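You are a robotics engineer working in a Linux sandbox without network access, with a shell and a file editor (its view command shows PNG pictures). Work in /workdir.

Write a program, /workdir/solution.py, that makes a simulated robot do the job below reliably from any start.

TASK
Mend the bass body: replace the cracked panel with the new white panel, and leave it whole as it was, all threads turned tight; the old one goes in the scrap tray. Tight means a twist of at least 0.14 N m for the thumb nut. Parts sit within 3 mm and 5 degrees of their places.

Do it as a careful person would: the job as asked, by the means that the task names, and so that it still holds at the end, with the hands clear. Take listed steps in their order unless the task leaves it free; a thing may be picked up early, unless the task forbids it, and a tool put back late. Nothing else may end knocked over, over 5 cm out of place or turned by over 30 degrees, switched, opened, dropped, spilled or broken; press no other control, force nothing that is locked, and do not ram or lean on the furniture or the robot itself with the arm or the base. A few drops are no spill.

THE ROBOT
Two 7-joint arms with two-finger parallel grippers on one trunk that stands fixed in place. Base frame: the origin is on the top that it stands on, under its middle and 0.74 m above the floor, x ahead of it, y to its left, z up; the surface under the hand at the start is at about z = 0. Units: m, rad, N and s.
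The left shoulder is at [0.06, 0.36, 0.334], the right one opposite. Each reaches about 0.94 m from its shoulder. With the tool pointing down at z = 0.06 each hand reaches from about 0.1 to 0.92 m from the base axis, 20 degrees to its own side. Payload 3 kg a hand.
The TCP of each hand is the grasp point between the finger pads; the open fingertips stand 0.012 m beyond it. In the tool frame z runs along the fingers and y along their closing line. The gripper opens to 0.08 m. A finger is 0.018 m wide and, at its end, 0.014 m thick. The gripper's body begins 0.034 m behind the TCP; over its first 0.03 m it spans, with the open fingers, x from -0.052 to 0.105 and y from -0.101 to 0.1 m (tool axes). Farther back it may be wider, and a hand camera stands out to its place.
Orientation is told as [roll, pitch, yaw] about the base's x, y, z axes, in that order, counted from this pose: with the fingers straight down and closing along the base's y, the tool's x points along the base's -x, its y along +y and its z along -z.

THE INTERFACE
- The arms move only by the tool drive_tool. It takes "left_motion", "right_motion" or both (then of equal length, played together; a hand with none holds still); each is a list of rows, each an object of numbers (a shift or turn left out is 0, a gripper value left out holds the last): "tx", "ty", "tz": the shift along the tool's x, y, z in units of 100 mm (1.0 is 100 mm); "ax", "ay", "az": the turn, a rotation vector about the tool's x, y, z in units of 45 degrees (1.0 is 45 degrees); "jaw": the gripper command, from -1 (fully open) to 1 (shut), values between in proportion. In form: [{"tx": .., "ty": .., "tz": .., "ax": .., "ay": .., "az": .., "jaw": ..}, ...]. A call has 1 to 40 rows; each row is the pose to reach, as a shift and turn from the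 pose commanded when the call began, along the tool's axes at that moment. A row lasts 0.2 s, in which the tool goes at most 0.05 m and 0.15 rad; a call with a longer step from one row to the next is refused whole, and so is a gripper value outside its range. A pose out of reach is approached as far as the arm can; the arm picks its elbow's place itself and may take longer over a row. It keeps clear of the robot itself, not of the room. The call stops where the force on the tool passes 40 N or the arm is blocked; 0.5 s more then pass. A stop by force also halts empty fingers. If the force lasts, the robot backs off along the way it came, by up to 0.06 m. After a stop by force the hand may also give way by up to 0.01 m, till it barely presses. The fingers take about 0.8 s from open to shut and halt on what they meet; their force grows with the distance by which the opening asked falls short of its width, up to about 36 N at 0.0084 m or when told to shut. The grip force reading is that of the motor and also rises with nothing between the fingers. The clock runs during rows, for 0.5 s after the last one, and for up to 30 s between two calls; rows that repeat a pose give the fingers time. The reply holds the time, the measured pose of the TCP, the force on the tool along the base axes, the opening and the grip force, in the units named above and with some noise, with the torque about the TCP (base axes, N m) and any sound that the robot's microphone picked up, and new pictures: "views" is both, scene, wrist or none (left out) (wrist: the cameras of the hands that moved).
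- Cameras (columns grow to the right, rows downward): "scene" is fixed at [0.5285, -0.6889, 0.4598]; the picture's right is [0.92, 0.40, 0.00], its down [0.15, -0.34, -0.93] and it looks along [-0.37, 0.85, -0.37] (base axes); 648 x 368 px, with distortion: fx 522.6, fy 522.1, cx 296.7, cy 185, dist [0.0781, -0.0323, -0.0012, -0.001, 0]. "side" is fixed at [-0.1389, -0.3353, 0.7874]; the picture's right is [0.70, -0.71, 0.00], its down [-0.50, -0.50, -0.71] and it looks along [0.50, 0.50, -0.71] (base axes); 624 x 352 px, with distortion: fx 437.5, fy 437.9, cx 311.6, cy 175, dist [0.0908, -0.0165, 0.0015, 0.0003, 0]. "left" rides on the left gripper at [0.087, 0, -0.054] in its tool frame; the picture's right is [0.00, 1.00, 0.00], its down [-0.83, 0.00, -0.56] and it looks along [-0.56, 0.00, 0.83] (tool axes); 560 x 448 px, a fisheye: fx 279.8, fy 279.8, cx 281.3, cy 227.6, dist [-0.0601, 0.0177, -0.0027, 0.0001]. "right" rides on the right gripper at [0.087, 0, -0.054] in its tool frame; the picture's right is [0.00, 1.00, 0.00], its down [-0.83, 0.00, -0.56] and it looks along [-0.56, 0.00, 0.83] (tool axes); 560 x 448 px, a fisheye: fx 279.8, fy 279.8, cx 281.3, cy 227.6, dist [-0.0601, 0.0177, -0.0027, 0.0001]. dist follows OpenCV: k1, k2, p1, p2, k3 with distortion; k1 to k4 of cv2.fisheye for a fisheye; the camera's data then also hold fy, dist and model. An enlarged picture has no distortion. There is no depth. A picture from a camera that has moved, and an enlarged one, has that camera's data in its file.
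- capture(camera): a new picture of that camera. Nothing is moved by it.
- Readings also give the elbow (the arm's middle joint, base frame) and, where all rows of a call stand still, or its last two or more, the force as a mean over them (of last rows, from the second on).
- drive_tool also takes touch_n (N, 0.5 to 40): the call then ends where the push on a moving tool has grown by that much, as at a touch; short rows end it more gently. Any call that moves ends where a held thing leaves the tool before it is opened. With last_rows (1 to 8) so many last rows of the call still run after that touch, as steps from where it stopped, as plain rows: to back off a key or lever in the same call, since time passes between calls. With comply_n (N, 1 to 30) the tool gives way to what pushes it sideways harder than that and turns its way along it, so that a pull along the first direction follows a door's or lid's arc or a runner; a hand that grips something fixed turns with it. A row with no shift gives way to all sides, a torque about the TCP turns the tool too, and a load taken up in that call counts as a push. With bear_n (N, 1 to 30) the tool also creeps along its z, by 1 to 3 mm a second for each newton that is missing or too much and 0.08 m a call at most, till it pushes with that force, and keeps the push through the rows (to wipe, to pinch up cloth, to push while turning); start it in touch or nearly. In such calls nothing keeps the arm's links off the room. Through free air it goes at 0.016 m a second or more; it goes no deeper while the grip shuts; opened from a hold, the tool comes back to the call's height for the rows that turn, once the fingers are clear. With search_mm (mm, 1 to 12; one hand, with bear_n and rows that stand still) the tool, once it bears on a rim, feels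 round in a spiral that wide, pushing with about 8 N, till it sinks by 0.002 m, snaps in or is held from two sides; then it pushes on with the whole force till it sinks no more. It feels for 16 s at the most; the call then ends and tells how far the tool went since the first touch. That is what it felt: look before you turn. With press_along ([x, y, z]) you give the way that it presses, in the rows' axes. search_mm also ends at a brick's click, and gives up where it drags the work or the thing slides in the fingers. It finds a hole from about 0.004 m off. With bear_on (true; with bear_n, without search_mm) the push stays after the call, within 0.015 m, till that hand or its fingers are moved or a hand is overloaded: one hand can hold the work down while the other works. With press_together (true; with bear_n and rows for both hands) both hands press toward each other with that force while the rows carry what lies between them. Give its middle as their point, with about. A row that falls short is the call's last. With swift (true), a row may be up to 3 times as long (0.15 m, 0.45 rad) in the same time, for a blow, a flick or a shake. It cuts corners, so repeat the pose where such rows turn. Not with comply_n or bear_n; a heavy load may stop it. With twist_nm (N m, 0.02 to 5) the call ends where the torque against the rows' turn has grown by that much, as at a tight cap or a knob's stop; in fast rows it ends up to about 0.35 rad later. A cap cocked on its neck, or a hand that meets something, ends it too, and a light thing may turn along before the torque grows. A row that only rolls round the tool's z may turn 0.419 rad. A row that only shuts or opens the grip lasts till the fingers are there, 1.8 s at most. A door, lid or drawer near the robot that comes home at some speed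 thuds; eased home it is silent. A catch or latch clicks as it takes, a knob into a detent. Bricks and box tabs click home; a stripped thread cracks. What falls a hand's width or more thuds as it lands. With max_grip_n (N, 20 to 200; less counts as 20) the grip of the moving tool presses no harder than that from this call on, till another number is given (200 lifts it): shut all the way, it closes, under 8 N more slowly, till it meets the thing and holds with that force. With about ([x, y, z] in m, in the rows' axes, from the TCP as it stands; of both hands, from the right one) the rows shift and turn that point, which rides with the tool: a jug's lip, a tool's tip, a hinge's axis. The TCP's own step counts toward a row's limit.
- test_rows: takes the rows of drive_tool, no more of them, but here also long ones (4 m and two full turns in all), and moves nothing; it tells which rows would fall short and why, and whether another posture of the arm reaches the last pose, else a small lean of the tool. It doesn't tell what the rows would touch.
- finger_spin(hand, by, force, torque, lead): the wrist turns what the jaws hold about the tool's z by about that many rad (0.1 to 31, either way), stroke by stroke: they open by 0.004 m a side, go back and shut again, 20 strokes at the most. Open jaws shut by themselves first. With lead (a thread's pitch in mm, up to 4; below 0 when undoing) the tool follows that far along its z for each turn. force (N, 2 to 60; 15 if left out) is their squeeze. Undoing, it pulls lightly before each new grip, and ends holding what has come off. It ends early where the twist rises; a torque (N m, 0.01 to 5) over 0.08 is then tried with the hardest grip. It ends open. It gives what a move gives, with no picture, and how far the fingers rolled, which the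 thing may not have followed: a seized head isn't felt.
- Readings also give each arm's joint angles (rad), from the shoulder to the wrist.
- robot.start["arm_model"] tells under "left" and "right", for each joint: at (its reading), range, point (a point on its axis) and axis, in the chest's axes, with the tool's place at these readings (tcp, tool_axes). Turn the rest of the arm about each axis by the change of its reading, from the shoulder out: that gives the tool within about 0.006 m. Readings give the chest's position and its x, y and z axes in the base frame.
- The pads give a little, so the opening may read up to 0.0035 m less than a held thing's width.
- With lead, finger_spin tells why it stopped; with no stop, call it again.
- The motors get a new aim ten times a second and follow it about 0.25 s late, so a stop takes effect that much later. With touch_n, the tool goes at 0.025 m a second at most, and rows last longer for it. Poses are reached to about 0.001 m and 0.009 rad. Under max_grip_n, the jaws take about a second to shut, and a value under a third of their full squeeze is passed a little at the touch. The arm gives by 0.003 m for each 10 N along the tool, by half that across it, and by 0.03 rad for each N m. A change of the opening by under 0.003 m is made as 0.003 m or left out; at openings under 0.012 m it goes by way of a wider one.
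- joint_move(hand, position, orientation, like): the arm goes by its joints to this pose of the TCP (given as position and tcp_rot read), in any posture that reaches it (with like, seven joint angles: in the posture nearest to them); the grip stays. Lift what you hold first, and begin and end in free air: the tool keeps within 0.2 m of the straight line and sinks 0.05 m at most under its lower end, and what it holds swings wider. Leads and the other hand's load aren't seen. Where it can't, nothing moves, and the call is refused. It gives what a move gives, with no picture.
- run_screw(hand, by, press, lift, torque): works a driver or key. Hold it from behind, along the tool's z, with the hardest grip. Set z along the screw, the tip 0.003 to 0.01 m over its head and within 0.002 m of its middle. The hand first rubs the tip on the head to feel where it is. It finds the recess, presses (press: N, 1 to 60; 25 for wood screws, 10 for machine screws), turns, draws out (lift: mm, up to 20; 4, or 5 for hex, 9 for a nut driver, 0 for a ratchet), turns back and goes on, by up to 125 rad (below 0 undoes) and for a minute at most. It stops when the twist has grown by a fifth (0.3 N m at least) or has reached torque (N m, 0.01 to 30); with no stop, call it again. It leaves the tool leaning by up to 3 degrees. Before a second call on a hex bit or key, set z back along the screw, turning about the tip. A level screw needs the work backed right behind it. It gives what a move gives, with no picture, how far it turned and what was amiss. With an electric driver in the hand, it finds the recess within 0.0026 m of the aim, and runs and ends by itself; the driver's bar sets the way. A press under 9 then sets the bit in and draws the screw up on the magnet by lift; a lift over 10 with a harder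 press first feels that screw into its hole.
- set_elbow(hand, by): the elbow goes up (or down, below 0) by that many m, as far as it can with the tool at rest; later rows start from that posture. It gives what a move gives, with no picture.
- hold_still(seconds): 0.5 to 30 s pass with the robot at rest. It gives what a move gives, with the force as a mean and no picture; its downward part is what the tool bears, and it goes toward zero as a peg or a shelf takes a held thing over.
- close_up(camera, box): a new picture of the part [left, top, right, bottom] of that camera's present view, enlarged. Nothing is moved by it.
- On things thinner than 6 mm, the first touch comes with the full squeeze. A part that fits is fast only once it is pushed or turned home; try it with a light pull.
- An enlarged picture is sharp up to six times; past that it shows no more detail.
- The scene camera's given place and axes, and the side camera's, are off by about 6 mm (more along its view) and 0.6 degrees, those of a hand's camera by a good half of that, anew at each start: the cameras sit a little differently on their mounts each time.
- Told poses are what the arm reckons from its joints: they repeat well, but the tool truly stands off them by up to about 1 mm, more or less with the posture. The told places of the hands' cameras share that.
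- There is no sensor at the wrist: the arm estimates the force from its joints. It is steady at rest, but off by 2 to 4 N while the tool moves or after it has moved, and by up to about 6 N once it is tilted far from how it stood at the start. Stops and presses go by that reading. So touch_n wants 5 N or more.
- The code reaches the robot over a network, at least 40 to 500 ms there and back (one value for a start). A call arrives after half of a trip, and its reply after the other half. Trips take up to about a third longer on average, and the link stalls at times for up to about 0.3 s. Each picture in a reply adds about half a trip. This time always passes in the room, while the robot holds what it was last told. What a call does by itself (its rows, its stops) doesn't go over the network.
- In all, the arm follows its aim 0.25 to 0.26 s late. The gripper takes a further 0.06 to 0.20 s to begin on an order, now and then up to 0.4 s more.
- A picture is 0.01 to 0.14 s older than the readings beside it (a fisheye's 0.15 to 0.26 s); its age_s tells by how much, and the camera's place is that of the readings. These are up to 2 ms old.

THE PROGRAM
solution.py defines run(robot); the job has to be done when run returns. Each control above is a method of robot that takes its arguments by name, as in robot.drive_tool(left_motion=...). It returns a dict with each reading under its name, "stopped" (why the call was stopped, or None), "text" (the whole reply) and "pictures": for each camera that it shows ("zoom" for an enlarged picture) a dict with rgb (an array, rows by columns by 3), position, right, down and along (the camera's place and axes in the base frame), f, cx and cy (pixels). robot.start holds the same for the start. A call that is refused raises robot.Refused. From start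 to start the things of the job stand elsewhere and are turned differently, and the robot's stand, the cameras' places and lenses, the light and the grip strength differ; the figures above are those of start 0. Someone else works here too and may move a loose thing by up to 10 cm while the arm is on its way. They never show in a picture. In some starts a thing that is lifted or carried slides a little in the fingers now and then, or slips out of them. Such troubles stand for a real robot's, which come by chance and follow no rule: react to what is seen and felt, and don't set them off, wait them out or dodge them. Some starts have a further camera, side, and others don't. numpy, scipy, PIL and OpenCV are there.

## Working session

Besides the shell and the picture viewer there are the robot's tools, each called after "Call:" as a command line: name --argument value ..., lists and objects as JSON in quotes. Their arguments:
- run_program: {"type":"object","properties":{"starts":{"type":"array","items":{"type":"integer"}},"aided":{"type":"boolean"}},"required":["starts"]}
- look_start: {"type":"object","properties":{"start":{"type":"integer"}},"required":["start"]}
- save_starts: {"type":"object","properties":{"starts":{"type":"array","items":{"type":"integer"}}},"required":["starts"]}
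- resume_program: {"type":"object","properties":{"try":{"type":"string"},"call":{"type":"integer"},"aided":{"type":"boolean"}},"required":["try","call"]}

Start 0 reads:
time_s: 0.0
left_position: [0.6157, 0.1579, 0.3206]
left_tcp_rot: [0.0, 0.0, 0.0]
left_ft_force: [0.0, 0.0, 0.0]
left_moment: [0.0, 0.0, 0.0]
left_opening: 0.0801
left_finger_force: 0.0
left_joint angles: [0.264, 0.14, 0.089, 1.922, -0.014, 1.08, 0.358]
left_elbow: [0.1789, 0.3202, 0.6361]
right_position: [0.5154, -0.2469, 0.275]
right_tcp_rot: [0.0, 0.0, 0.0]
right_ft_force: [0.0, 0.0, 0.0]
right_moment: [0.0, 0.0, 0.0]
right_opening: 0.0801
right_finger_force: 0.1
right_joint angles: [0.159, -0.162, 0.084, 2.412, 0.017, 0.892, 0.23]
right_elbow: [0.089, -0.348, 0.6591]
chest position: [-0.0, -0.0001, 0.3342]
chest axes: [[1.0, 0.0, 0.0], [0.0, 1.0, 0.0], [0.0, 0.0, 1.0]]
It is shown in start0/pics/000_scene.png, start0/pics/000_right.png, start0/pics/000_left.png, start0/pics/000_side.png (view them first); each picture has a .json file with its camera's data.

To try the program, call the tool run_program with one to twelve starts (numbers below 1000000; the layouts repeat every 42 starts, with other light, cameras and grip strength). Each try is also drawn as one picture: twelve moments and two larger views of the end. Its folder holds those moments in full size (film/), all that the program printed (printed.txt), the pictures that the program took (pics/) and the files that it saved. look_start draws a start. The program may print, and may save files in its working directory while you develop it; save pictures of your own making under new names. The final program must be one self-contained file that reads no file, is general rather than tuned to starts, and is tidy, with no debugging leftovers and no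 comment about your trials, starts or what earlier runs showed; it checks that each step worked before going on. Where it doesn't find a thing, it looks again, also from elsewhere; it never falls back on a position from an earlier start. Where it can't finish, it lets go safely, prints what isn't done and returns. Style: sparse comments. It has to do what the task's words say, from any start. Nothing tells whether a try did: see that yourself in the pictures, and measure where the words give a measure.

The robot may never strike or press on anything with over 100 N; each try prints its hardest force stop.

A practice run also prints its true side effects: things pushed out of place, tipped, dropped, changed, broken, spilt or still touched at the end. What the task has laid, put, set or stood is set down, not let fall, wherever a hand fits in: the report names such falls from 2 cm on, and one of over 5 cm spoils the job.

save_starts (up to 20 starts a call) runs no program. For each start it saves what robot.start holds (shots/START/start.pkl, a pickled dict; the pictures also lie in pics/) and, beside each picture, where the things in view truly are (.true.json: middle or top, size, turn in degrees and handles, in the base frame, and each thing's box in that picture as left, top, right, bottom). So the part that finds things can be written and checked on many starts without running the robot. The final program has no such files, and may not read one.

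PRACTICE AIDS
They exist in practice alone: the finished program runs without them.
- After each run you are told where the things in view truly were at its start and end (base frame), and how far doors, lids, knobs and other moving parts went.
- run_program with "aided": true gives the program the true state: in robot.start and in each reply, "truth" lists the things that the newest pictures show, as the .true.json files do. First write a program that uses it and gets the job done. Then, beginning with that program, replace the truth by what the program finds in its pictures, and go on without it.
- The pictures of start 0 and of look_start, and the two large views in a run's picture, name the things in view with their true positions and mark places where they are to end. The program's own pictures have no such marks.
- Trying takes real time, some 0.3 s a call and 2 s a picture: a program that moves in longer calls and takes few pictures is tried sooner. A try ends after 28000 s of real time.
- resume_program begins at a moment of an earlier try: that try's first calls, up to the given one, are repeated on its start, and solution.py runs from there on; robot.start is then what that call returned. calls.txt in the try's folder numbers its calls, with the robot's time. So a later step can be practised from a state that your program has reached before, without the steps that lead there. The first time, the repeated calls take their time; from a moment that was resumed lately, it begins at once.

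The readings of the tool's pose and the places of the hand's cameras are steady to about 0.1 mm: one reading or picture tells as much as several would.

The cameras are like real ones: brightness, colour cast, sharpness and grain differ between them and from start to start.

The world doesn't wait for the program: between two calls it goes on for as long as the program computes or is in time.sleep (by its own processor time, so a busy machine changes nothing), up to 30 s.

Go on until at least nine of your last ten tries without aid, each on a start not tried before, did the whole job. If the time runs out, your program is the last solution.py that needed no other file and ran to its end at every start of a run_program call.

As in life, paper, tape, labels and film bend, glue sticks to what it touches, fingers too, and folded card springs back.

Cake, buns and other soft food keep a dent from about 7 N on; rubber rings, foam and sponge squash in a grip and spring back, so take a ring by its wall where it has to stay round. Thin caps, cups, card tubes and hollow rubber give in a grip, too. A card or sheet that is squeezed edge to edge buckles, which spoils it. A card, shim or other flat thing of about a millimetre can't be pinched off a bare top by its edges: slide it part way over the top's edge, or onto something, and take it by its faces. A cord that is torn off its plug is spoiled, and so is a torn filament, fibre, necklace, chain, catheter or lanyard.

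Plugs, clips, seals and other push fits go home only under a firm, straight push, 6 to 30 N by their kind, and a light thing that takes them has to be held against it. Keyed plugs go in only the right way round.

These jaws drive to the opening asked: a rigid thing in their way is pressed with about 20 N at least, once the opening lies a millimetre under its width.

```bash
cd /workdir; ls -laR . | head -50; cat start0/pics/*.json; nproc; free -g; python3 -c "import cv2, numpy, scipy; print(cv2.__version__, numpy.__version__, scipy.__version__)"
```

```text
.:
total 16
drwxr-xr-x  4 agent agent 4096 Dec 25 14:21 .
drwxr-xr-x 22 root  root  4096 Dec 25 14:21 ..
drwxr-xr-x  2 agent agent 4096 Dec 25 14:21 pics
drwxr-xr-x  3 agent agent 4096 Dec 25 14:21 start0

./pics:
total 8
drwxr-xr-x 2 agent agent 4096 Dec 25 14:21 .
drwxr-xr-x 4 agent agent 4096 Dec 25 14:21 ..

./start0:
total 12
drwxr-xr-x 3 agent agent 4096 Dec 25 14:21 .
drwxr-xr-x 4 agent agent 4096 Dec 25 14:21 ..
drwxr-xr-x 2 agent agent 4096 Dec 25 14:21 pics

./start0/pics:
total 1200
drwxr-xr-x 2 agent agent   4096 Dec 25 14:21 .
drwxr-xr-x 3 agent agent   4096 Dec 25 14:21 ..
-rw-r--r-- 1 agent agent    268 Jan  1  1970 000_left.json
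-rw-r--r-- 1 agent agent 280169 Jan  1  1970 000_left.png
-rw-r--r-- 1 agent agent    271 Jan  1  1970 000_right.json
-rw-r--r-- 1 agent agent 277749 Jan  1  1970 000_right.png
-rw-r--r-- 1 agent agent    276 Jan  1  1970 000_scene.json
-rw-r--r-- 1 agent agent 329016 Jan  1  1970 000_scene.png
-rw-r--r-- 1 agent agent    275 Jan  1  1970 000_side.json
-rw-r--r-- 1 agent agent 311188 Jan  1  1970 000_side.png
{"position": [0.5289, 0.158, 0.3736], "right": [0.0004, 1.0, 0.0003], "down": [0.8279, -0.0004, 0.5609], "along": [0.5609, 0.0, -0.8279], "f": 279.8, "cx": 281.3, "cy": 227.6, "fy": 279.8, "dist": [-0.0601, 0.0177, -0.0027, 0.0001], "model": "fisheye", "age_s": 0.209}{"position": [0.429, -0.2465, 0.329], "right": [0.0002, 1.0, 0.0002], "down": [0.8274, -0.0002, 0.5617], "along": [0.5617, 0.0001, -0.8274], "f": 279.8, "cx": 281.3, "cy": 227.6, "fy": 279.8, "dist": [-0.0601, 0.0177, -0.0027, 0.0001], "model": "fisheye", "age_s": 0.222}{"position": [0.5285, -0.6889, 0.4598], "right": [0.9167, 0.3995, 0.0], "down": [0.1492, -0.3424, -0.9276], "along": [-0.3706, 0.8504, -0.3735], "f": 522.6, "cx": 296.7, "cy": 185.0, "fy": 522.1, "dist": [0.0781, -0.0323, -0.0012, -0.001, 0], "model": "radial", "age_s": 0.09}{"position": [-0.1389, -0.3353, 0.7874], "right": [0.7042, -0.71, 0.0], "down": [-0.5029, -0.4988, -0.7059], "along": [0.5012, 0.4971, -0.7083], "f": 437.5, "cx": 311.6, "cy": 175.0, "fy": 437.9, "dist": [0.0908, -0.0165, 0.0015, 0.0003, 0], "model": "radial", "age_s": 0.06}2
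               total        used        free      shared  buff/cache   available
Mem:               3           0           3           0           0           3
Swap:              0           0           0
4.12.0 2.3.5 1.16.1
```

View /workdir/start0/pics/000_scene.png

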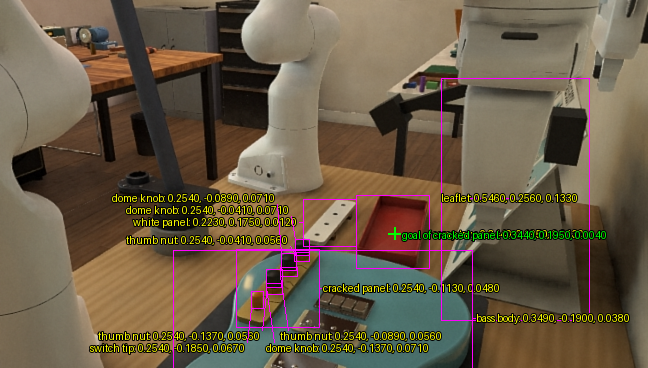

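View /workdir/start0/pics/000_right.png

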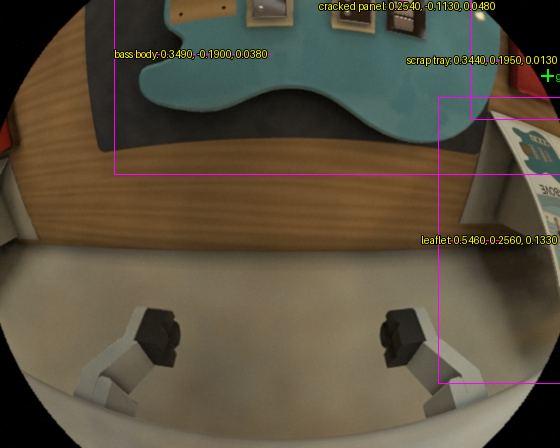

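View /workdir/start0/pics/000_left.png

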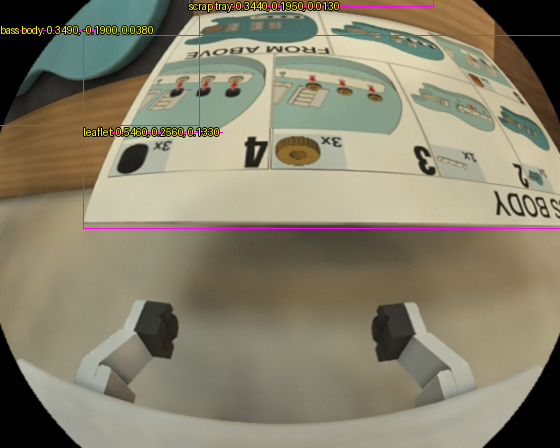

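View /workdir/start0/pics/000_side.png

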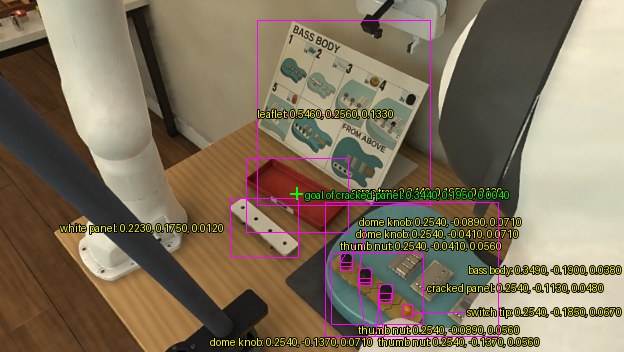

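Call:
save_starts --starts '[0,1,2,3,4,5,6,7,8,9,10,11,12,13,14,15,16,17,18,19]'

```text
shots/0: start.pkl, pics/000_scene.true.json, pics/000_right.true.json, pics/000_left.true.json, pics/000_side.true.json
shots/1: start.pkl, pics/000_scene.true.json, pics/000_right.true.json, pics/000_left.true.json, pics/000_side.true.json
shots/2: start.pkl, pics/000_scene.true.json, pics/000_right.true.json, pics/000_left.true.json, pics/000_side.true.json
shots/3: start.pkl, pics/000_scene.true.json, pics/000_right.true.json, pics/000_left.true.json, pics/000_side.true.json
shots/4: start.pkl, pics/000_scene.true.json, pics/000_right.true.json, pics/000_left.true.json, pics/000_side.true.json
shots/5: start.pkl, pics/000_scene.true.json, pics/000_right.true.json, pics/000_left.true.json, pics/000_side.true.json
shots/6: start.pkl, pics/000_scene.true.json, pics/000_right.true.json, pics/000_left.true.json, pics/000_side.true.json
shots/7: start.pkl, pics/000_scene.true.json, pics/000_right.true.json, pics/000_left.true.json, pics/000_side.true.json
shots/8: start.pkl, pics/000_scene.true.json, pics/000_right.true.json, pics/000_left.true.json, pics/000_side.true.json
shots/9: start.pkl, pics/000_scene.true.json, pics/000_right.true.json, pics/000_left.true.json, pics/000_side.true.json
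shots/10: start.pkl, pics/000_scene.true.json, pics/000_right.true.json, pics/000_left.true.json, pics/000_side.true.json
shots/11: start.pkl, pics/000_scene.true.json, pics/000_right.true.json, pics/000_left.true.json, pics/000_side.true.json
shots/12: start.pkl, pics/000_scene.true.json, pics/000_right.true.json, pics/000_left.true.json, pics/000_side.true.json
shots/13: start.pkl, pics/000_scene.true.json, pics/000_right.true.json, pics/000_left.true.json, pics/000_side.true.json
shots/14: start.pkl, pics/000_scene.true.json, pics/000_right.true.json, pics/000_left.true.json, pics/000_side.true.json
shots/15: start.pkl, pics/000_scene.true.json, pics/000_right.true.json, pics/000_left.true.json, pics/000_side.true.json
shots/16: start.pkl, pics/000_scene.true.json, pics/000_right.true.json, pics/000_left.true.json, pics/000_side.true.json
shots/17: start.pkl, pics/000_scene.true.json, pics/000_right.true.json, pics/000_left.true.json, pics/000_side.true.json
shots/18: start.pkl, pics/000_scene.true.json, pics/000_right.true.json, pics/000_left.true.json, pics/000_side.true.json
shots/19: start.pkl, pics/000_scene.true.json, pics/000_right.true.json, pics/000_left.true.json, pics/000_side.true.json
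```

Call:
look_start --start 1

```text
time_s: 0.0
left_position: [0.5194, 0.208, 0.255]
left_tcp_rot: [0.0, 0.0, 0.0]
left_ft_force: [0.0, 0.0, 0.0]
left_moment: [0.0, 0.0, 0.0]
left_opening: 0.08
left_finger_force: 0.1
left_joint angles: [-0.017, -0.093, 0.335, 2.386, 0.04, 0.845, 0.29]
left_elbow: [0.109, 0.3339, 0.656]
right_position: [0.6276, -0.2585, 0.3282]
right_tcp_rot: [0.0, -0.002, 0.002]
right_ft_force: [0.0, 0.0, 0.0]
right_moment: [0.0, 0.0, 0.0]
right_opening: 0.08
right_finger_force: 0.1
right_joint angles: [0.086, 0.089, 0.094, 1.967, -0.01, 1.084, 0.183]
right_elbow: [0.169, -0.343, 0.641]
chest position: [0.0001, -0.0001, 0.334]
chest axes: [[1.0, 0.0, 0.0], [0.0, 1.0, 0.0], [0.0, 0.0, 1.0]]
pictures: runs/002_start1/pics/000_scene.png, runs/002_start1/pics/000_right.png, runs/002_start1/pics/000_left.png, runs/002_start1/pics/000_side.png
```

Call:
save_starts --starts '[20,21,22,23,24,25,26,27,28,29,30,31,32,33,34,35,36,37,38,39]'

```text
shots/20: start.pkl, pics/000_scene.true.json, pics/000_right.true.json, pics/000_left.true.json, pics/000_side.true.json
shots/21: start.pkl, pics/000_scene.true.json, pics/000_right.true.json, pics/000_left.true.json, pics/000_side.true.json
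shots/22: start.pkl, pics/000_scene.true.json, pics/000_right.true.json, pics/000_left.true.json, pics/000_side.true.json
shots/23: start.pkl, pics/000_scene.true.json, pics/000_right.true.json, pics/000_left.true.json, pics/000_side.true.json
shots/24: start.pkl, pics/000_scene.true.json, pics/000_right.true.json, pics/000_left.true.json, pics/000_side.true.json
shots/25: start.pkl, pics/000_scene.true.json, pics/000_right.true.json, pics/000_left.true.json, pics/000_side.true.json
shots/26: start.pkl, pics/000_scene.true.json, pics/000_right.true.json, pics/000_left.true.json, pics/000_side.true.json
shots/27: start.pkl, pics/000_scene.true.json, pics/000_right.true.json, pics/000_left.true.json, pics/000_side.true.json
shots/28: start.pkl, pics/000_scene.true.json, pics/000_right.true.json, pics/000_left.true.json, pics/000_side.true.json
shots/29: start.pkl, pics/000_scene.true.json, pics/000_right.true.json, pics/000_left.true.json, pics/000_side.true.json
shots/30: start.pkl, pics/000_scene.true.json, pics/000_right.true.json, pics/000_left.true.json, pics/000_side.true.json
shots/31: start.pkl, pics/000_scene.true.json, pics/000_right.true.json, pics/000_left.true.json, pics/000_side.true.json
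shots/32: start.pkl, pics/000_scene.true.json, pics/000_right.true.json, pics/000_left.true.json, pics/000_side.true.json
shots/33: start.pkl, pics/000_scene.true.json, pics/000_right.true.json, pics/000_left.true.json, pics/000_side.true.json
shots/34: start.pkl, pics/000_scene.true.json, pics/000_right.true.json, pics/000_left.true.json, pics/000_side.true.json
shots/35: start.pkl, pics/000_scene.true.json, pics/000_right.true.json, pics/000_left.true.json, pics/000_side.true.json
shots/36: start.pkl, pics/000_scene.true.json, pics/000_right.true.json, pics/000_left.true.json, pics/000_side.true.json
shots/37: start.pkl, pics/000_scene.true.json, pics/000_right.true.json, pics/000_left.true.json, pics/000_side.true.json
shots/38: start.pkl, pics/000_scene.true.json, pics/000_right.true.json, pics/000_left.true.json, pics/000_side.true.json
shots/39: start.pkl, pics/000_scene.true.json, pics/000_right.true.json, pics/000_left.true.json, pics/000_side.true.json
```

Call:
save_starts --starts '[40,41,42,43,44,45]'

```text
shots/40: start.pkl, pics/000_scene.true.json, pics/000_right.true.json, pics/000_left.true.json, pics/000_side.true.json
shots/41: start.pkl, pics/000_scene.true.json, pics/000_right.true.json, pics/000_left.true.json, pics/000_side.true.json
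shots/42: start.pkl, pics/000_scene.true.json, pics/000_right.true.json, pics/000_left.true.json, pics/000_side.true.json
shots/43: start.pkl, pics/000_scene.true.json, pics/000_right.true.json, pics/000_left.true.json, pics/000_side.true.json
shots/44: start.pkl, pics/000_scene.true.json, pics/000_right.true.json, pics/000_left.true.json, pics/000_side.true.json
shots/45: start.pkl, pics/000_scene.true.json, pics/000_right.true.json, pics/000_left.true.json, pics/000_side.true.json
```

```bash
cd /workdir; ls shots/0 shots/0/pics; cat shots/0/pics/000_side.true.json; echo; python3 -c "
import pickle
d=pickle.load(open('shots/0/start.pkl','rb'))
for k,v in d.items():
    if k=='pictures':
        for c,p in v.items(): print(c,{a:(b.shape if a=='rgb' else b) for a,b in p.items()})
    else: print(k,repr(v))
"
```

```text
shots/0:
pics
start.pkl

shots/0/pics:
000_left.json
000_left.png
000_left.true.json
000_right.json
000_right.png
000_right.true.json
000_scene.json
000_scene.png
000_scene.true.json
000_side.json
000_side.png
000_side.true.json
{"time_s": 0.0, "things": [{"name": "white panel", "centre": [0.223, 0.175, 0.012], "size": [0.192, 0.042, 0.008], "yaw": -90.0, "tilt": 0, "foot_top_z": [0.008, 0.016], "box": [230, 198, 298, 257]}, {"name": "thumb nut", "centre": [0.254, -0.041, 0.056], "size": [0.022, 0.021, 0.008], "yaw": -90.0, "tilt": 0, "foot_top_z": [0.052, 0.06], "box": [340, 262, 352, 270]}, {"name": "dome knob", "centre": [0.254, -0.041, 0.071], "size": [0.021, 0.021, 0.018], "yaw": -90.0, "tilt": 0, "foot_top_z": [0.062, 0.08], "box": [340, 253, 352, 266]}, {"name": "thumb nut", "centre": [0.254, -0.089, 0.056], "size": [0.022, 0.021, 0.008], "yaw": -90.0, "tilt": 0, "foot_top_z": [0.052, 0.06], "box": [358, 278, 371, 285]}, {"name": "dome knob", "centre":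 [0.254, -0.089, 0.071], "size": [0.021, 0.021, 0.018], "yaw": -90.0, "tilt": 0, "foot_top_z": [0.062, 0.08], "box": [359, 268, 371, 282]}, {"name": "thumb nut", "centre": [0.254, -0.137, 0.056], "size": [0.022, 0.021, 0.008], "yaw": -90.0, "tilt": 0, "foot_top_z": [0.052, 0.06], "box": [378, 293, 391, 302]}, {"name": "dome knob", "centre": [0.254, -0.137, 0.071], "size": [0.021, 0.021, 0.018], "yaw": -90.0, "tilt": 0, "foot_top_z": [0.062, 0.08], "box": [379, 284, 392, 299]}, {"name": "switch tip", "centre": [0.254, -0.185, 0.067], "size": [0.014, 0.014, 0.02], "yaw": -90.0, "tilt": 0, "foot_top_z": [0.057, 0.077], "box": [403, 304, 412, 317]}, {"name": "cracked panel", "centre": [0.254, -0.113, 0.048], "size": [0.192, 0.042, 0.008], "yaw": -90.0, "tilt": 0, "foot_top_z": [0.044, 0.052], "box": [331, 253, 423, 324]}, {"name": "scrap tray", "top": [0.344, 0.195, 0.004], "size": [0.232, 0.092], "yaw": -84.0}, {"name": "leaflet", "centre": [0.546, 0.256, 0.133], "size": [0.42, 0.193, 0.265], "yaw": -90.0, "tilt": 0, "foot_top_z": [0.0, 0.265], "box": [257, 20, 430, 205]}, {"name": "bass body", "centre": [0.349, -0.19, 0.038], "size": [0.42, 0.318, 0.072], "yaw": -90.0, "tilt": 0, "foot_top_z": [0.002, 0.074], "box": [325, 202, 498, 336]}, {"name": "scrap tray", "centre": [0.344, 0.195, 0.013], "size": [0.24, 0.1, 0.025], "yaw": -84.0, "tilt": 0, "foot_top_z": [0.0, 0.025], "box": [246, 158, 348, 232]}]}
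stopped None
text 'time_s: 0.0\nleft_position: [0.6157, 0.1579, 0.3206]\nleft_tcp_rot: [0.0, 0.0, 0.0]\nleft_ft_force: [0.0, 0.0, 0.0]\nleft_moment: [0.0, 0.0, 0.0]\nleft_opening: 0.0801\nleft_finger_force: 0.0\nleft_joint angles: [0.264, 0.14, 0.089, 1.922, -0.014, 1.08, 0.358]\nleft_elbow: [0.1789, 0.3202, 0.6361]\nright_position: [0.5154, -0.2469, 0.275]\nright_tcp_rot: [0.0, 0.0, 0.0]\nright_ft_force: [0.0, 0.0, 0.0]\nright_moment: [0.0, 0.0, 0.0]\nright_opening: 0.0801\nright_finger_force: 0.1\nright_joint angles: [0.159, -0.162, 0.084, 2.412, 0.017, 0.892, 0.23]\nright_elbow: [0.089, -0.348, 0.6591]\nchest position: [-0.0, -0.0001, 0.3342]\nchest axes: [[1.0, 0.0, 0.0], [0.0, 1.0, 0.0], [0.0, 0.0, 1.0]]'
time_s 0.0
left_position [0.6157, 0.1579, 0.3206]
left_tcp_rot [0.0, 0.0, 0.0]
left_ft_force [0.0, 0.0, 0.0]
left_moment [0.0, 0.0, 0.0]
left_opening 0.0801
left_finger_force 0.0
left_joint angles [0.264, 0.14, 0.089, 1.922, -0.014, 1.08, 0.358]
left_elbow [0.1789, 0.3202, 0.6361]
right_position [0.5154, -0.2469, 0.275]
right_tcp_rot [0.0, 0.0, 0.0]
right_ft_force [0.0, 0.0, 0.0]
right_moment [0.0, 0.0, 0.0]
right_opening 0.0801
right_finger_force 0.1
right_joint angles [0.159, -0.162, 0.084, 2.412, 0.017, 0.892, 0.23]
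right_elbow [0.089, -0.348, 0.6591]
chest position [-0.0, -0.0001, 0.3342]
chest axes [[1.0, 0.0, 0.0], [0.0, 1.0, 0.0], [0.0, 0.0, 1.0]]
scene {'position': array([ 0.5285, -0.6889,  0.4598]), 'right': array([0.9167, 0.3995, 0.    ]), 'down': array([ 0.1492, -0.3424, -0.9276]), 'along': array([-0.3706,  0.8504, -0.3735]), 'f': 522.6, 'cx': 296.7, 'cy': 185.0, 'fy': 522.1, 'dist': array([ 0.0781, -0.0323, -0.0012, -0.001 ,  0.    ]), 'model': 'radial', 'age_s': 0.09, 'rgb': (368, 648, 3)}
right {'position': array([ 0.429 , -0.2465,  0.329 ]), 'right': array([2.e-04, 1.e+00, 2.e-04]), 'down': array([ 8.274e-01, -2.000e-04,  5.617e-01]), 'along': array([ 5.617e-01,  1.000e-04, -8.274e-01]), 'f': 279.8, 'cx': 281.3, 'cy': 227.6, 'fy': 279.8, 'dist': array([-0.0601,  0.0177, -0.0027,  0.0001]), 'model': 'fisheye', 'age_s': 0.222, 'rgb': (448, 560, 3)}
left {'position': array([0.5289, 0.158 , 0.3736]), 'right': array([4.e-04, 1.e+00, 3.e-04]), 'down': array([ 8.279e-01, -4.000e-04,  5.609e-01]), 'along': array([ 0.5609,  0.    , -0.8279]), 'f': 279.8, 'cx': 281.3, 'cy': 227.6, 'fy': 279.8, 'dist': array([-0.0601,  0.0177, -0.0027,  0.0001]), 'model': 'fisheye', 'age_s': 0.209, 'rgb': (448, 560, 3)}
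side {'position': array([-0.1389, -0.3353,  0.7874]), 'right': array([ 0.7042, -0.71  ,  0.    ]), 'down': array([-0.5029, -0.4988, -0.7059]), 'along': array([ 0.5012,  0.4971, -0.7083]), 'f': 437.5, 'cx': 311.6, 'cy': 175.0, 'fy': 437.9, 'dist': array([ 0.0908, -0.0165,  0.0015,  0.0003,  0.    ]), 'model': 'radial', 'age_s': 0.06, 'rgb': (352, 624, 3)}
arm_model {'left': {'at': [0.26442, 0.13963, 0.08831, 1.92161, -0.01396, 1.08088, 0.35832], 'range': [[-2.86234, 2.86234], [-1.72788, 1.72788], [-2.86234, 2.86234], [0.10472, 3.03687], [-2.86234, 2.86234], [-0.57596, 3.12414], [-3.64774, 2.07694]], 'point': [[0.06, 0.36, 0.0], [0.06, 0.36, 0.0], [0.1024, 0.3485, 0.313], [0.1791, 0.3202, 0.3015], [0.5332, 0.1889, 0.1937], [0.5332, 0.1889, 0.1937], [0.6156, 0.158, 0.0867]], 'axis': [[0.0, 0.0, -1.0], [0.2613, 0.9653, 0.0], [-0.1343, 0.0364, -0.9903], [0.3445, 0.9387, -0.0123], [-0.8264, 0.3095, 0.4705], [0.3507, 0.9365, 0.0001], [-0.0001, -0.0001, 1.0]], 'slides': [False, False, False, False, False, False, False], 'tcp': [0.6156, 0.158, -0.0133], 'tool_axes': [[-1.0, 0.0001, -0.0001], [0.0001, 1.0, 0.0001], [0.0001, 0.0001, -1.0]]}, 'right': {'at': [0.15935, -0.16197, 0.08308, 2.41135, 0.01693, 0.89099, 0.23073], 'range': [[-2.86234, 2.86234], [-1.72788, 1.72788], [-2.86234, 2.86234], [0.10472, 3.03687], [-2.86234, 2.86234], [-0.57596, 3.12414], [-3.64774, 2.07694]], 'point': [[0.06, -0.36, 0.0], [0.06, -0.36, 0.0], [0.0097, -0.3681, 0.3119], [0.0887, -0.3484, 0.3252], [0.4297, -0.267, 0.1481], [0.4297, -0.267, 0.1481], [0.5155, -0.2468, 0.0412]], 'axis': [[0.0, 0.0, 1.0], [-0.1586, 0.9873, 0.0], [-0.1592, -0.0256, 0.9869], [-0.239, 0.9709, -0.0134], [0.7575, 0.1778, -0.6282], [-0.2287, 0.9735, -0.0002], [0.0006, -0.0001, -1.0]], 'slides': [False, False, False, False, False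, False, False], 'tcp': [0.5155, -0.2469, -0.0588], 'tool_axes': [[-1.0, 0.0001, -0.0006], [0.0001, 1.0, -0.0001], [0.0006, -0.0001, -1.0]]}}
```

```bash
cd /workdir; cat > lay.py <<'E'
import json,glob,pickle
for s in range(46):
    T={}
    for c in ['scene','side','left','right']:
        try: d=json.load(open(f'shots/{s}/pics/000_{c}.true.json'))
        except: continue
        for t in d['things']:
            if 'centre' in t: T[(t['name'],tuple(t['centre']))]=t
    d=pickle.load(open(f'shots/{s}/start.pkl','rb'))
    print('==',s,list(d['pictures']),d['left_position'],d['right_position'], d['arm_model']['left']['point'][0], d['chest position'], d['pictures']['scene']['position'])
    from collections import Counter
    print('   ',dict(Counter(k[0] for k in T if k[0] not in ('bass body','white panel','cracked panel','scrap tray','leaflet'))))
    for k,t in sorted(T.items()):
        if k[0] in ('bass body','white panel','cracked panel','scrap tray','leaflet','switch tip'): print('   ',t['name'],t['centre'],t['size'],t['yaw'],t['tilt'])
E
python3 lay.py | head -150
```

```text
== 0 ['scene', 'right', 'left', 'side'] [0.6157, 0.1579, 0.3206] [0.5154, -0.2469, 0.275] [0.06, 0.36, 0.0] [-0.0, -0.0001, 0.3342] [ 0.5285 -0.6889  0.4598]
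    {'thumb nut': 3, 'dome knob': 3, 'switch tip': 1}
    bass body [0.349, -0.19, 0.038] [0.42, 0.318, 0.072] -90.0 0
    cracked panel [0.254, -0.113, 0.048] [0.192, 0.042, 0.008] -90.0 0
    leaflet [0.546, 0.256, 0.133] [0.42, 0.193, 0.265] -90.0 0
    scrap tray [0.344, 0.195, 0.013] [0.24, 0.1, 0.025] -84.0 0
    switch tip [0.254, -0.185, 0.067] [0.014, 0.014, 0.02] -90.0 0
    white panel [0.223, 0.175, 0.012] [0.192, 0.042, 0.008] -90.0 0
== 1 ['scene', 'right', 'left', 'side'] [0.5194, 0.208, 0.255] [0.6276, -0.2585, 0.3282] [0.06, 0.36, 0.0] [0.0001, -0.0001, 0.334] [0.0382 0.9432 0.389 ]
    {'thumb nut': 3, 'dome knob': 3, 'switch tip': 1}
    bass body [0.349, -0.19, 0.038] [0.42, 0.318, 0.072] -90.0 0
    cracked panel [0.254, -0.113, 0.048] [0.192, 0.042, 0.008] -90.0 0
    leaflet [0.563, 0.259, 0.133] [0.42, 0.193, 0.265] -90.0 0
    scrap tray [0.38, 0.199, 0.013] [0.24, 0.1, 0.025] -88.0 0
    switch tip [0.254, -0.185, 0.067] [0.014, 0.014, 0.02] -90.0 0
    white panel [0.223, 0.175, 0.012] [0.192, 0.042, 0.008] -90.0 0
== 2 ['scene', 'right', 'left', 'side'] [0.5907, 0.1707, 0.3403] [0.465, -0.2448, 0.3621] [0.06, 0.36, 0.0] [-0.0001, -0.0, 0.3341] [ 0.3361 -0.7612  0.3342]
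    {'thumb nut': 3, 'dome knob': 3, 'switch tip': 1}
    bass body [0.349, -0.19, 0.038] [0.42, 0.318, 0.072] -90.0 0
    cracked panel [0.254, -0.113, 0.048] [0.192, 0.042, 0.008] -90.0 0
    leaflet [0.556, 0.265, 0.133] [0.42, 0.193, 0.265] -85.0 0
    scrap tray [0.349, 0.208, 0.013] [0.24, 0.1, 0.025] -90.0 0
    switch tip [0.254, -0.185, 0.067] [0.014, 0.014, 0.02] -90.0 0
    white panel [0.223, 0.175, 0.012] [0.192, 0.042, 0.008] -90.0 0
== 3 ['scene', 'right', 'left', 'side'] [0.4402, 0.3559, 0.325] [0.6168, -0.0415, 0.305] [0.06, 0.36, 0.0] [-0.0001, -0.0001, 0.3341] [0.0693 0.9758 0.4269]
    {'thumb nut': 3, 'dome knob': 3, 'switch tip': 1}
    bass body [0.399, -0.09, 0.038] [0.42, 0.318, 0.072] -90.0 0
    cracked panel [0.304, -0.013, 0.048] [0.192, 0.042, 0.008] -90.0 0
    leaflet [0.618, 0.371, 0.133] [0.42, 0.193, 0.265] -89.0 0
    scrap tray [0.401, 0.322, 0.013] [0.24, 0.1, 0.025] -104.0 0
    switch tip [0.304, -0.085, 0.067] [0.014, 0.014, 0.02] -90.0 0
    white panel [0.273, 0.275, 0.012] [0.192, 0.042, 0.008] -90.0 0
== 4 ['scene', 'right', 'left', 'side'] [0.4711, 0.2059, 0.3409] [0.5403, -0.2427, 0.3236] [0.06, 0.36, 0.0] [-0.0001, -0.0002, 0.334] [0.0586 0.9422 0.4431]
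    {'thumb nut': 3, 'dome knob': 3, 'switch tip': 1}
    bass body [0.399, -0.14, 0.038] [0.42, 0.318, 0.072] -90.0 0
    cracked panel [0.304, -0.063, 0.048] [0.192, 0.042, 0.008] -90.0 0
    leaflet [0.627, 0.31, 0.133] [0.42, 0.193, 0.265] -90.0 0
    scrap tray [0.431, 0.233, 0.013] [0.24, 0.1, 0.025] -92.0 0
    switch tip [0.304, -0.135, 0.067] [0.014, 0.014, 0.02] -90.0 0
    white panel [0.27, 0.226, 0.012] [0.192, 0.042, 0.008] -97.0 0
== 5 ['scene', 'right', 'left', 'side'] [0.6521, 0.199, 0.3073] [0.572, -0.3387, 0.3421] [0.06, 0.36, 0.0] [-0.0, -0.0, 0.3341] [ 0.3235 -0.8188  0.5065]
    {'thumb nut': 3, 'dome knob': 3, 'switch tip': 1}
    bass body [0.399, -0.19, 0.038] [0.42, 0.318, 0.072] -90.0 0
    cracked panel [0.304, -0.113, 0.048] [0.192, 0.042, 0.008] -90.0 0
    leaflet [0.602, 0.27, 0.133] [0.42, 0.193, 0.265] -91.0 0
    scrap tray [0.392, 0.223, 0.013] [0.24, 0.1, 0.025] -103.0 0
    switch tip [0.304, -0.185, 0.067] [0.014, 0.014, 0.02] -90.0 0
    white panel [0.273, 0.175, 0.012] [0.192, 0.042, 0.008] -90.0 0
== 6 ['scene', 'right', 'left', 'side'] [0.501, 0.4479, 0.3164] [0.5476, -0.0888, 0.2603] [0.06, 0.36, 0.0] [0.0001, 0.0, 0.3339] [-0.3199 -0.4042  0.3115]
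    {'thumb nut': 3, 'dome knob': 3, 'switch tip': 1}
    bass body [0.399, -0.09, 0.038] [0.42, 0.318, 0.072] -90.0 0
    cracked panel [0.304, -0.013, 0.048] [0.192, 0.042, 0.008] -90.0 0
    leaflet [0.627, 0.36, 0.133] [0.42, 0.193, 0.265] -90.0 0
    scrap tray [0.395, 0.333, 0.013] [0.24, 0.1, 0.025] -74.0 0
    switch tip [0.304, -0.085, 0.067] [0.014, 0.014, 0.02] -90.0 0
    white panel [0.273, 0.275, 0.012] [0.192, 0.042, 0.008] -90.0 0
== 7 ['scene', 'right', 'left', 'side'] [0.5538, 0.0761, 0.3273] [0.5395, -0.442, 0.3211] [0.06, 0.36, 0.0] [-0.0001, -0.0002, 0.3339] [0.0706 0.8471 0.3668]
    {'thumb nut': 3, 'dome knob': 3, 'switch tip': 1, 'patch plug': 1}
    bass body [0.399, -0.24, 0.038] [0.42, 0.318, 0.072] -90.0 0
    cracked panel [0.304, -0.163, 0.048] [0.192, 0.042, 0.008] -90.0 0
    leaflet [0.612, 0.211, 0.133] [0.42, 0.193, 0.265] -89.0 0
    scrap tray [0.393, 0.18, 0.013] [0.24, 0.1, 0.025] -105.0 0
    switch tip [0.304, -0.235, 0.067] [0.014, 0.014, 0.02] -90.0 0
    white panel [0.273, 0.127, 0.012] [0.192, 0.042, 0.008] -91.0 0
== 8 ['scene', 'right', 'left', 'side'] [0.6033, 0.1683, 0.2554] [0.6397, -0.2764, 0.3032] [0.06, 0.36, 0.0] [0.0001, -0.0001, 0.3342] [-0.3239 -0.5696  0.4613]
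    {'thumb nut': 3, 'dome knob': 3, 'switch tip': 1}
    bass body [0.349, -0.19, 0.038] [0.42, 0.318, 0.072] -90.0 0
    cracked panel [0.254, -0.113, 0.048] [0.192, 0.042, 0.008] -90.0 0
    leaflet [0.577, 0.26, 0.133] [0.42, 0.193, 0.265] -90.0 0
    scrap tray [0.365, 0.216, 0.013] [0.24, 0.1, 0.025] -108.0 0
    switch tip [0.254, -0.185, 0.067] [0.014, 0.014, 0.02] -90.0 0
    white panel [0.223, 0.175, 0.012] [0.192, 0.042, 0.008] -90.0 0
== 9 ['scene', 'right', 'left', 'side'] [0.6057, 0.1509, 0.29] [0.5056, -0.4571, 0.3292] [0.06, 0.36, 0.0] [-0.0001, -0.0001, 0.3339] [-0.0617 -0.8785  0.4081]
    {'thumb nut': 3, 'dome knob': 3, 'switch tip': 1, 'patch plug': 1}
    bass body [0.349, -0.24, 0.038] [0.42, 0.318, 0.072] -90.0 0
    cracked panel [0.254, -0.163, 0.048] [0.192, 0.042, 0.008] -90.0 0
    leaflet [0.565, 0.209, 0.133] [0.42, 0.193, 0.265] -88.0 0
    scrap tray [0.364, 0.162, 0.013] [0.24, 0.1, 0.025] -84.0 0
    switch tip [0.254, -0.235, 0.067] [0.014, 0.014, 0.02] -90.0 0
    white panel [0.223, 0.125, 0.012] [0.192, 0.042, 0.008] -90.0 0
== 10 ['scene', 'right', 'left', 'side'] [0.5582, 0.0448, 0.3427] [0.4725, -0.4456, 0.314] [0.06, 0.36, 0.0] [-0.0001, 0.0, 0.3339] [0.361  0.8608 0.3356]
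    {'thumb nut': 3, 'dome knob': 3, 'switch tip': 1, 'patch plug': 2}
    bass body [0.349, -0.24, 0.038] [0.42, 0.318, 0.072] -90.0 0
    cracked panel [0.254, -0.163, 0.048] [0.192, 0.042, 0.008] -90.0 0
    leaflet [0.583, 0.209, 0.133] [0.42, 0.193, 0.265] -89.0 0
    scrap tray [0.357, 0.147, 0.013] [0.24, 0.1, 0.025] -87.0 0
    switch tip [0.254, -0.235, 0.067] [0.014, 0.014, 0.02] -90.0 0
    white panel [0.223, 0.125, 0.012] [0.192, 0.042, 0.008] -90.0 0
== 11 ['scene', 'right', 'left', 'side'] [0.4239, 0.3206, 0.3498] [0.623, -0.1181, 0.2841] [0.06, 0.36, 0.0] [-0.0, -0.0002, 0.334] [-0.4401 -0.7768  0.483 ]
    {'thumb nut': 3, 'dome knob': 3, 'switch tip': 1}
    bass body [0.349, -0.09, 0.038] [0.42, 0.318, 0.072] -90.0 0
    cracked panel [0.254, -0.013, 0.048] [0.192, 0.042, 0.008] -90.0 0
    leaflet [0.561, 0.361, 0.133] [0.42, 0.193, 0.265] -90.0 0
    scrap tray [0.314, 0.284, 0.013] [0.24, 0.1, 0.025] -89.0 0
    switch tip [0.254, -0.085, 0.067] [0.014, 0.014, 0.02] -90.0 0
    white panel [0.223, 0.275, 0.012] [0.192, 0.042, 0.008] -90.0 0
== 12 ['scene', 'right', 'left', 'side'] [0.6382, 0.2542, 0.3106] [0.5136, -0.2204, 0.3507] [0.06, 0.36, 0.0] [-0.0001, 0.0001, 0.3338] [0.4828 0.9143 0.3839]
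    {'thumb nut': 3, 'dome knob': 3, 'switch tip': 1}
    bass body [0.349, -0.19, 0.038] [0.42, 0.318, 0.072] -90.0 0
    cracked panel [0.254, -0.113, 0.048] [0.192, 0.042, 0.008] -90.0 0
    leaflet [0.559, 0.267, 0.133] [0.42, 0.193, 0.265] -92.0 0
    scrap tray [0.331, 0.189, 0.013] [0.24, 0.1, 0.025] -83.0 0
    switch tip [0.254, -0.185, 0.067] [0.014, 0.014, 0.02] -90.0 0
    white panel [0.223, 0.175, 0.012] [0.192, 0.042, 0.008] -90.0 0
== 13 ['scene', 'right', 'left', 'side'] [0.5456, 0.1231, 0.3334] [0.5009, -0.2067, 0.2823] [0.06, 0.36, 0.0] [-0.0001, 0.0, 0.3341] [ 0.3644 -0.7217  0.413 ]
    {'thumb nut': 3, 'dome knob': 3, 'switch tip': 1}
    bass body [0.299, -0.19, 0.038] [0.42, 0.318, 0.072] -90.0 0
    cracked panel [0.204, -0.113, 0.048] [0.192, 0.042, 0.008] -90.0 0
    leaflet [0.501, 0.266, 0.133] [0.42, 0.193, 0.265] -87.0 0
    scrap tray [0.285, 0.228, 0.013] [0.24, 0.1, 0.025] -91.0 0
    switch tip [0.204, -0.185, 0.067] [0.014, 0.014, 0.02] -90.0 0
    white panel [0.173, 0.175, 0.012] [0.192, 0.042, 0.008] -90.0 0
== 14 ['scene', 'right', 'left', 'side'] [0.5538, 0.083, 0.2706] [0.5438, -0.3873, 0.2732] [0.06, 0.36, 0.0] [0.0, 0.0001, 0.334] [-0.0692 -0.8393  0.3502]
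    {'thumb nut': 3, 'dome knob': 3, 'switch tip': 1, 'patch plug': 1}
    bass body [0.399, -0.24, 0.038] [0.42, 0.318, 0.072] -90.0 0
    cracked panel [0.304, -0.163, 0.048] [0.192, 0.042, 0.008] -90.0 0
    leaflet [0.623, 0.208, 0.133] [0.42, 0.193, 0.265] -93.0 0
    scrap tray [0.406, 0.146, 0.013] [0.24, 0.1, 0.025] -104.0 0
    switch tip [0.304, -0.235, 0.067] [0.014, 0.014, 0.02] -90.0 0
    white panel [0.273, 0.125, 0.012] [0.192, 0.042, 0.008] -90.0 0
== 15 ['scene', 'right', 'left', 'side'] [0.6264, 0.2313, 0.2884] [0.4968, -0.294, 0.3307] [0.06, 0.36, 0.0] [-0.0001, -0.0, 0.334] [ 0.0839 -0.7656  0.3775]
    {'thumb nut': 3, 'dome knob': 3, 'switch tip': 1}
    bass body [0.349, -0.19, 0.038] [0.42, 0.318, 0.072] -90.0 0
    cracked panel [0.254, -0.113, 0.048] [0.192, 0.042, 0.008] -90.0 0
    leaflet [0.55, 0.262, 0.133] [0.42, 0.193, 0.265] -87.0 0
    scrap tray [0.344, 0.199, 0.013] [0.24, 0.1, 0.025] -81.0 0
    switch tip [0.254, -0.185, 0.067] [0.014, 0.014, 0.02] -90.0 0
    white panel [0.223, 0.175, 0.012] [0.192, 0.042, 0.008] -90.0 0
== 16 ['scene', 'right', 'left', 'side'] [0.4668, 0.1312, 0.3516] [0.5119, -0.2267, 0.2894] [0.06, 0.36, 0.0] [-0.0001, 0.0, 0.3341] [ 0.446  -1.0325  0.659 ]
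    {'thumb nut': 3, 'dome knob': 3, 'switch tip': 1}
    bass body [0.299, -0.19, 0.038] [0.42, 0.318, 0.072] -90.0 0
    cracked panel [0.204, -0.113, 0.048] [0.192, 0.042, 0.008] -90.0 0
    leaflet [0.504, 0.254, 0.133] [0.42, 0.193, 0.265] -93.0 0
    scrap tray [0.306, 0.216, 0.013] [0.24, 0.1, 0.025] -99.0 0
    switch tip [0.204, -0.185, 0.067] [0.014, 0.014, 0.02] -90.0 0
    white panel [0.173, 0.175, 0.012] [0.192, 0.042, 0.008] -90.0 0
== 17 ['scene', 'right', 'left', 'side'] [0.5812, 0.1338, 0.3368] [0.4604, -0.3037, 0.2927] [0.06, 0.36, 0.0] [0.0001, -0.0001, 0.3338] [ 0.2946 -0.735   0.5373]
    {'thumb nut': 3, 'dome knob': 3, 'switch tip': 1}
    bass body [0.349, -0.19, 0.038] [0.42, 0.318, 0.072] -90.0 0
    cracked panel [0.254, -0.113, 0.048] [0.192, 0.042, 0.008] -90.0 0
    leaflet [0.545, 0.263, 0.133] [0.42, 0.193, 0.265] -85.0 0
    scrap tray [0.342, 0.2, 0.013] [0.24, 0.1, 0.025] -86.0 0
    switch tip [0.254, -0.185, 0.067] [0.014, 0.014, 0.02] -90.0 0
    white panel [0.223, 0.175, 0.012] [0.192, 0.042, 0.008] -90.0 0
== 18 ['scene', 'right', 'left', 'side'] [0.5349, 0.1654, 0.3321] [0.473, -0.2872, 0.3262] [0.06, 0.36, 0.0] [-0.0001, 0.0, 0.3339] [ 0.2617 -0.7464  0.5346]
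    {'thumb nut': 3, 'dome knob': 3, 'switch tip': 1}
    bass body [0.349, -0.19, 0.038] [0.42, 0.318, 0.072] -90.0 0
    cracked panel [0.254, -0.113, 0.048] [0.192, 0.042, 0.008] -90.0 0
    leaflet [0.562, 0.257, 0.133] [0.42, 0.193, 0.265] -89.0 0
    scrap tray [0.367, 0.217, 0.013] [0.24, 0.1, 0.025] -83.0 0Traceback (most recent call last):
  File "/workdir/lay.py", line 10, in <module>
    print('==',s,list(d['pictures']),d['left_position'],d['right_position'], d['arm_model']['left']['point'][0], d['chest position'], d['pictures']['scene']['position'])
    ~~~~~^^^^^^^^^^^^^^^^^^^^^^^^^^^^^^^^^^^^^^^^^^^^^^^^^^^^^^^^^^^^^^^^^^^^^^^^^^^^^^^^^^^^^^^^^^^^^^^^^^^^^^^^^^^^^^^^^^^^^^^^^^^^^^^^^^^^^^^^^^^^^^^^^^^^^^^^^^^^^^^^
BrokenPipeError: [Errno 32] Broken pipe
```

```bash
cd /workdir; mkdir -p v; python3 -c "
import cv2,numpy as np
for c in ['scene','side']:
  for k in range(2):
    ims=[]
    for s in range(k*12,k*12+12):
        im=cv2.imread(f'shots/{s}/pics/000_{c}.png'); im=cv2.resize(im,(648,368)); cv2.putText(im,str(s),(5,25),0,0.8,(0,255,255),2); ims.append(im)
    cv2.imwrite(f'v/{c}{k}.png',np.vstack([np.hstack(ims[i*3:i*3+3]) for i in range(4)]))
"
```

```text
(no output)
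```

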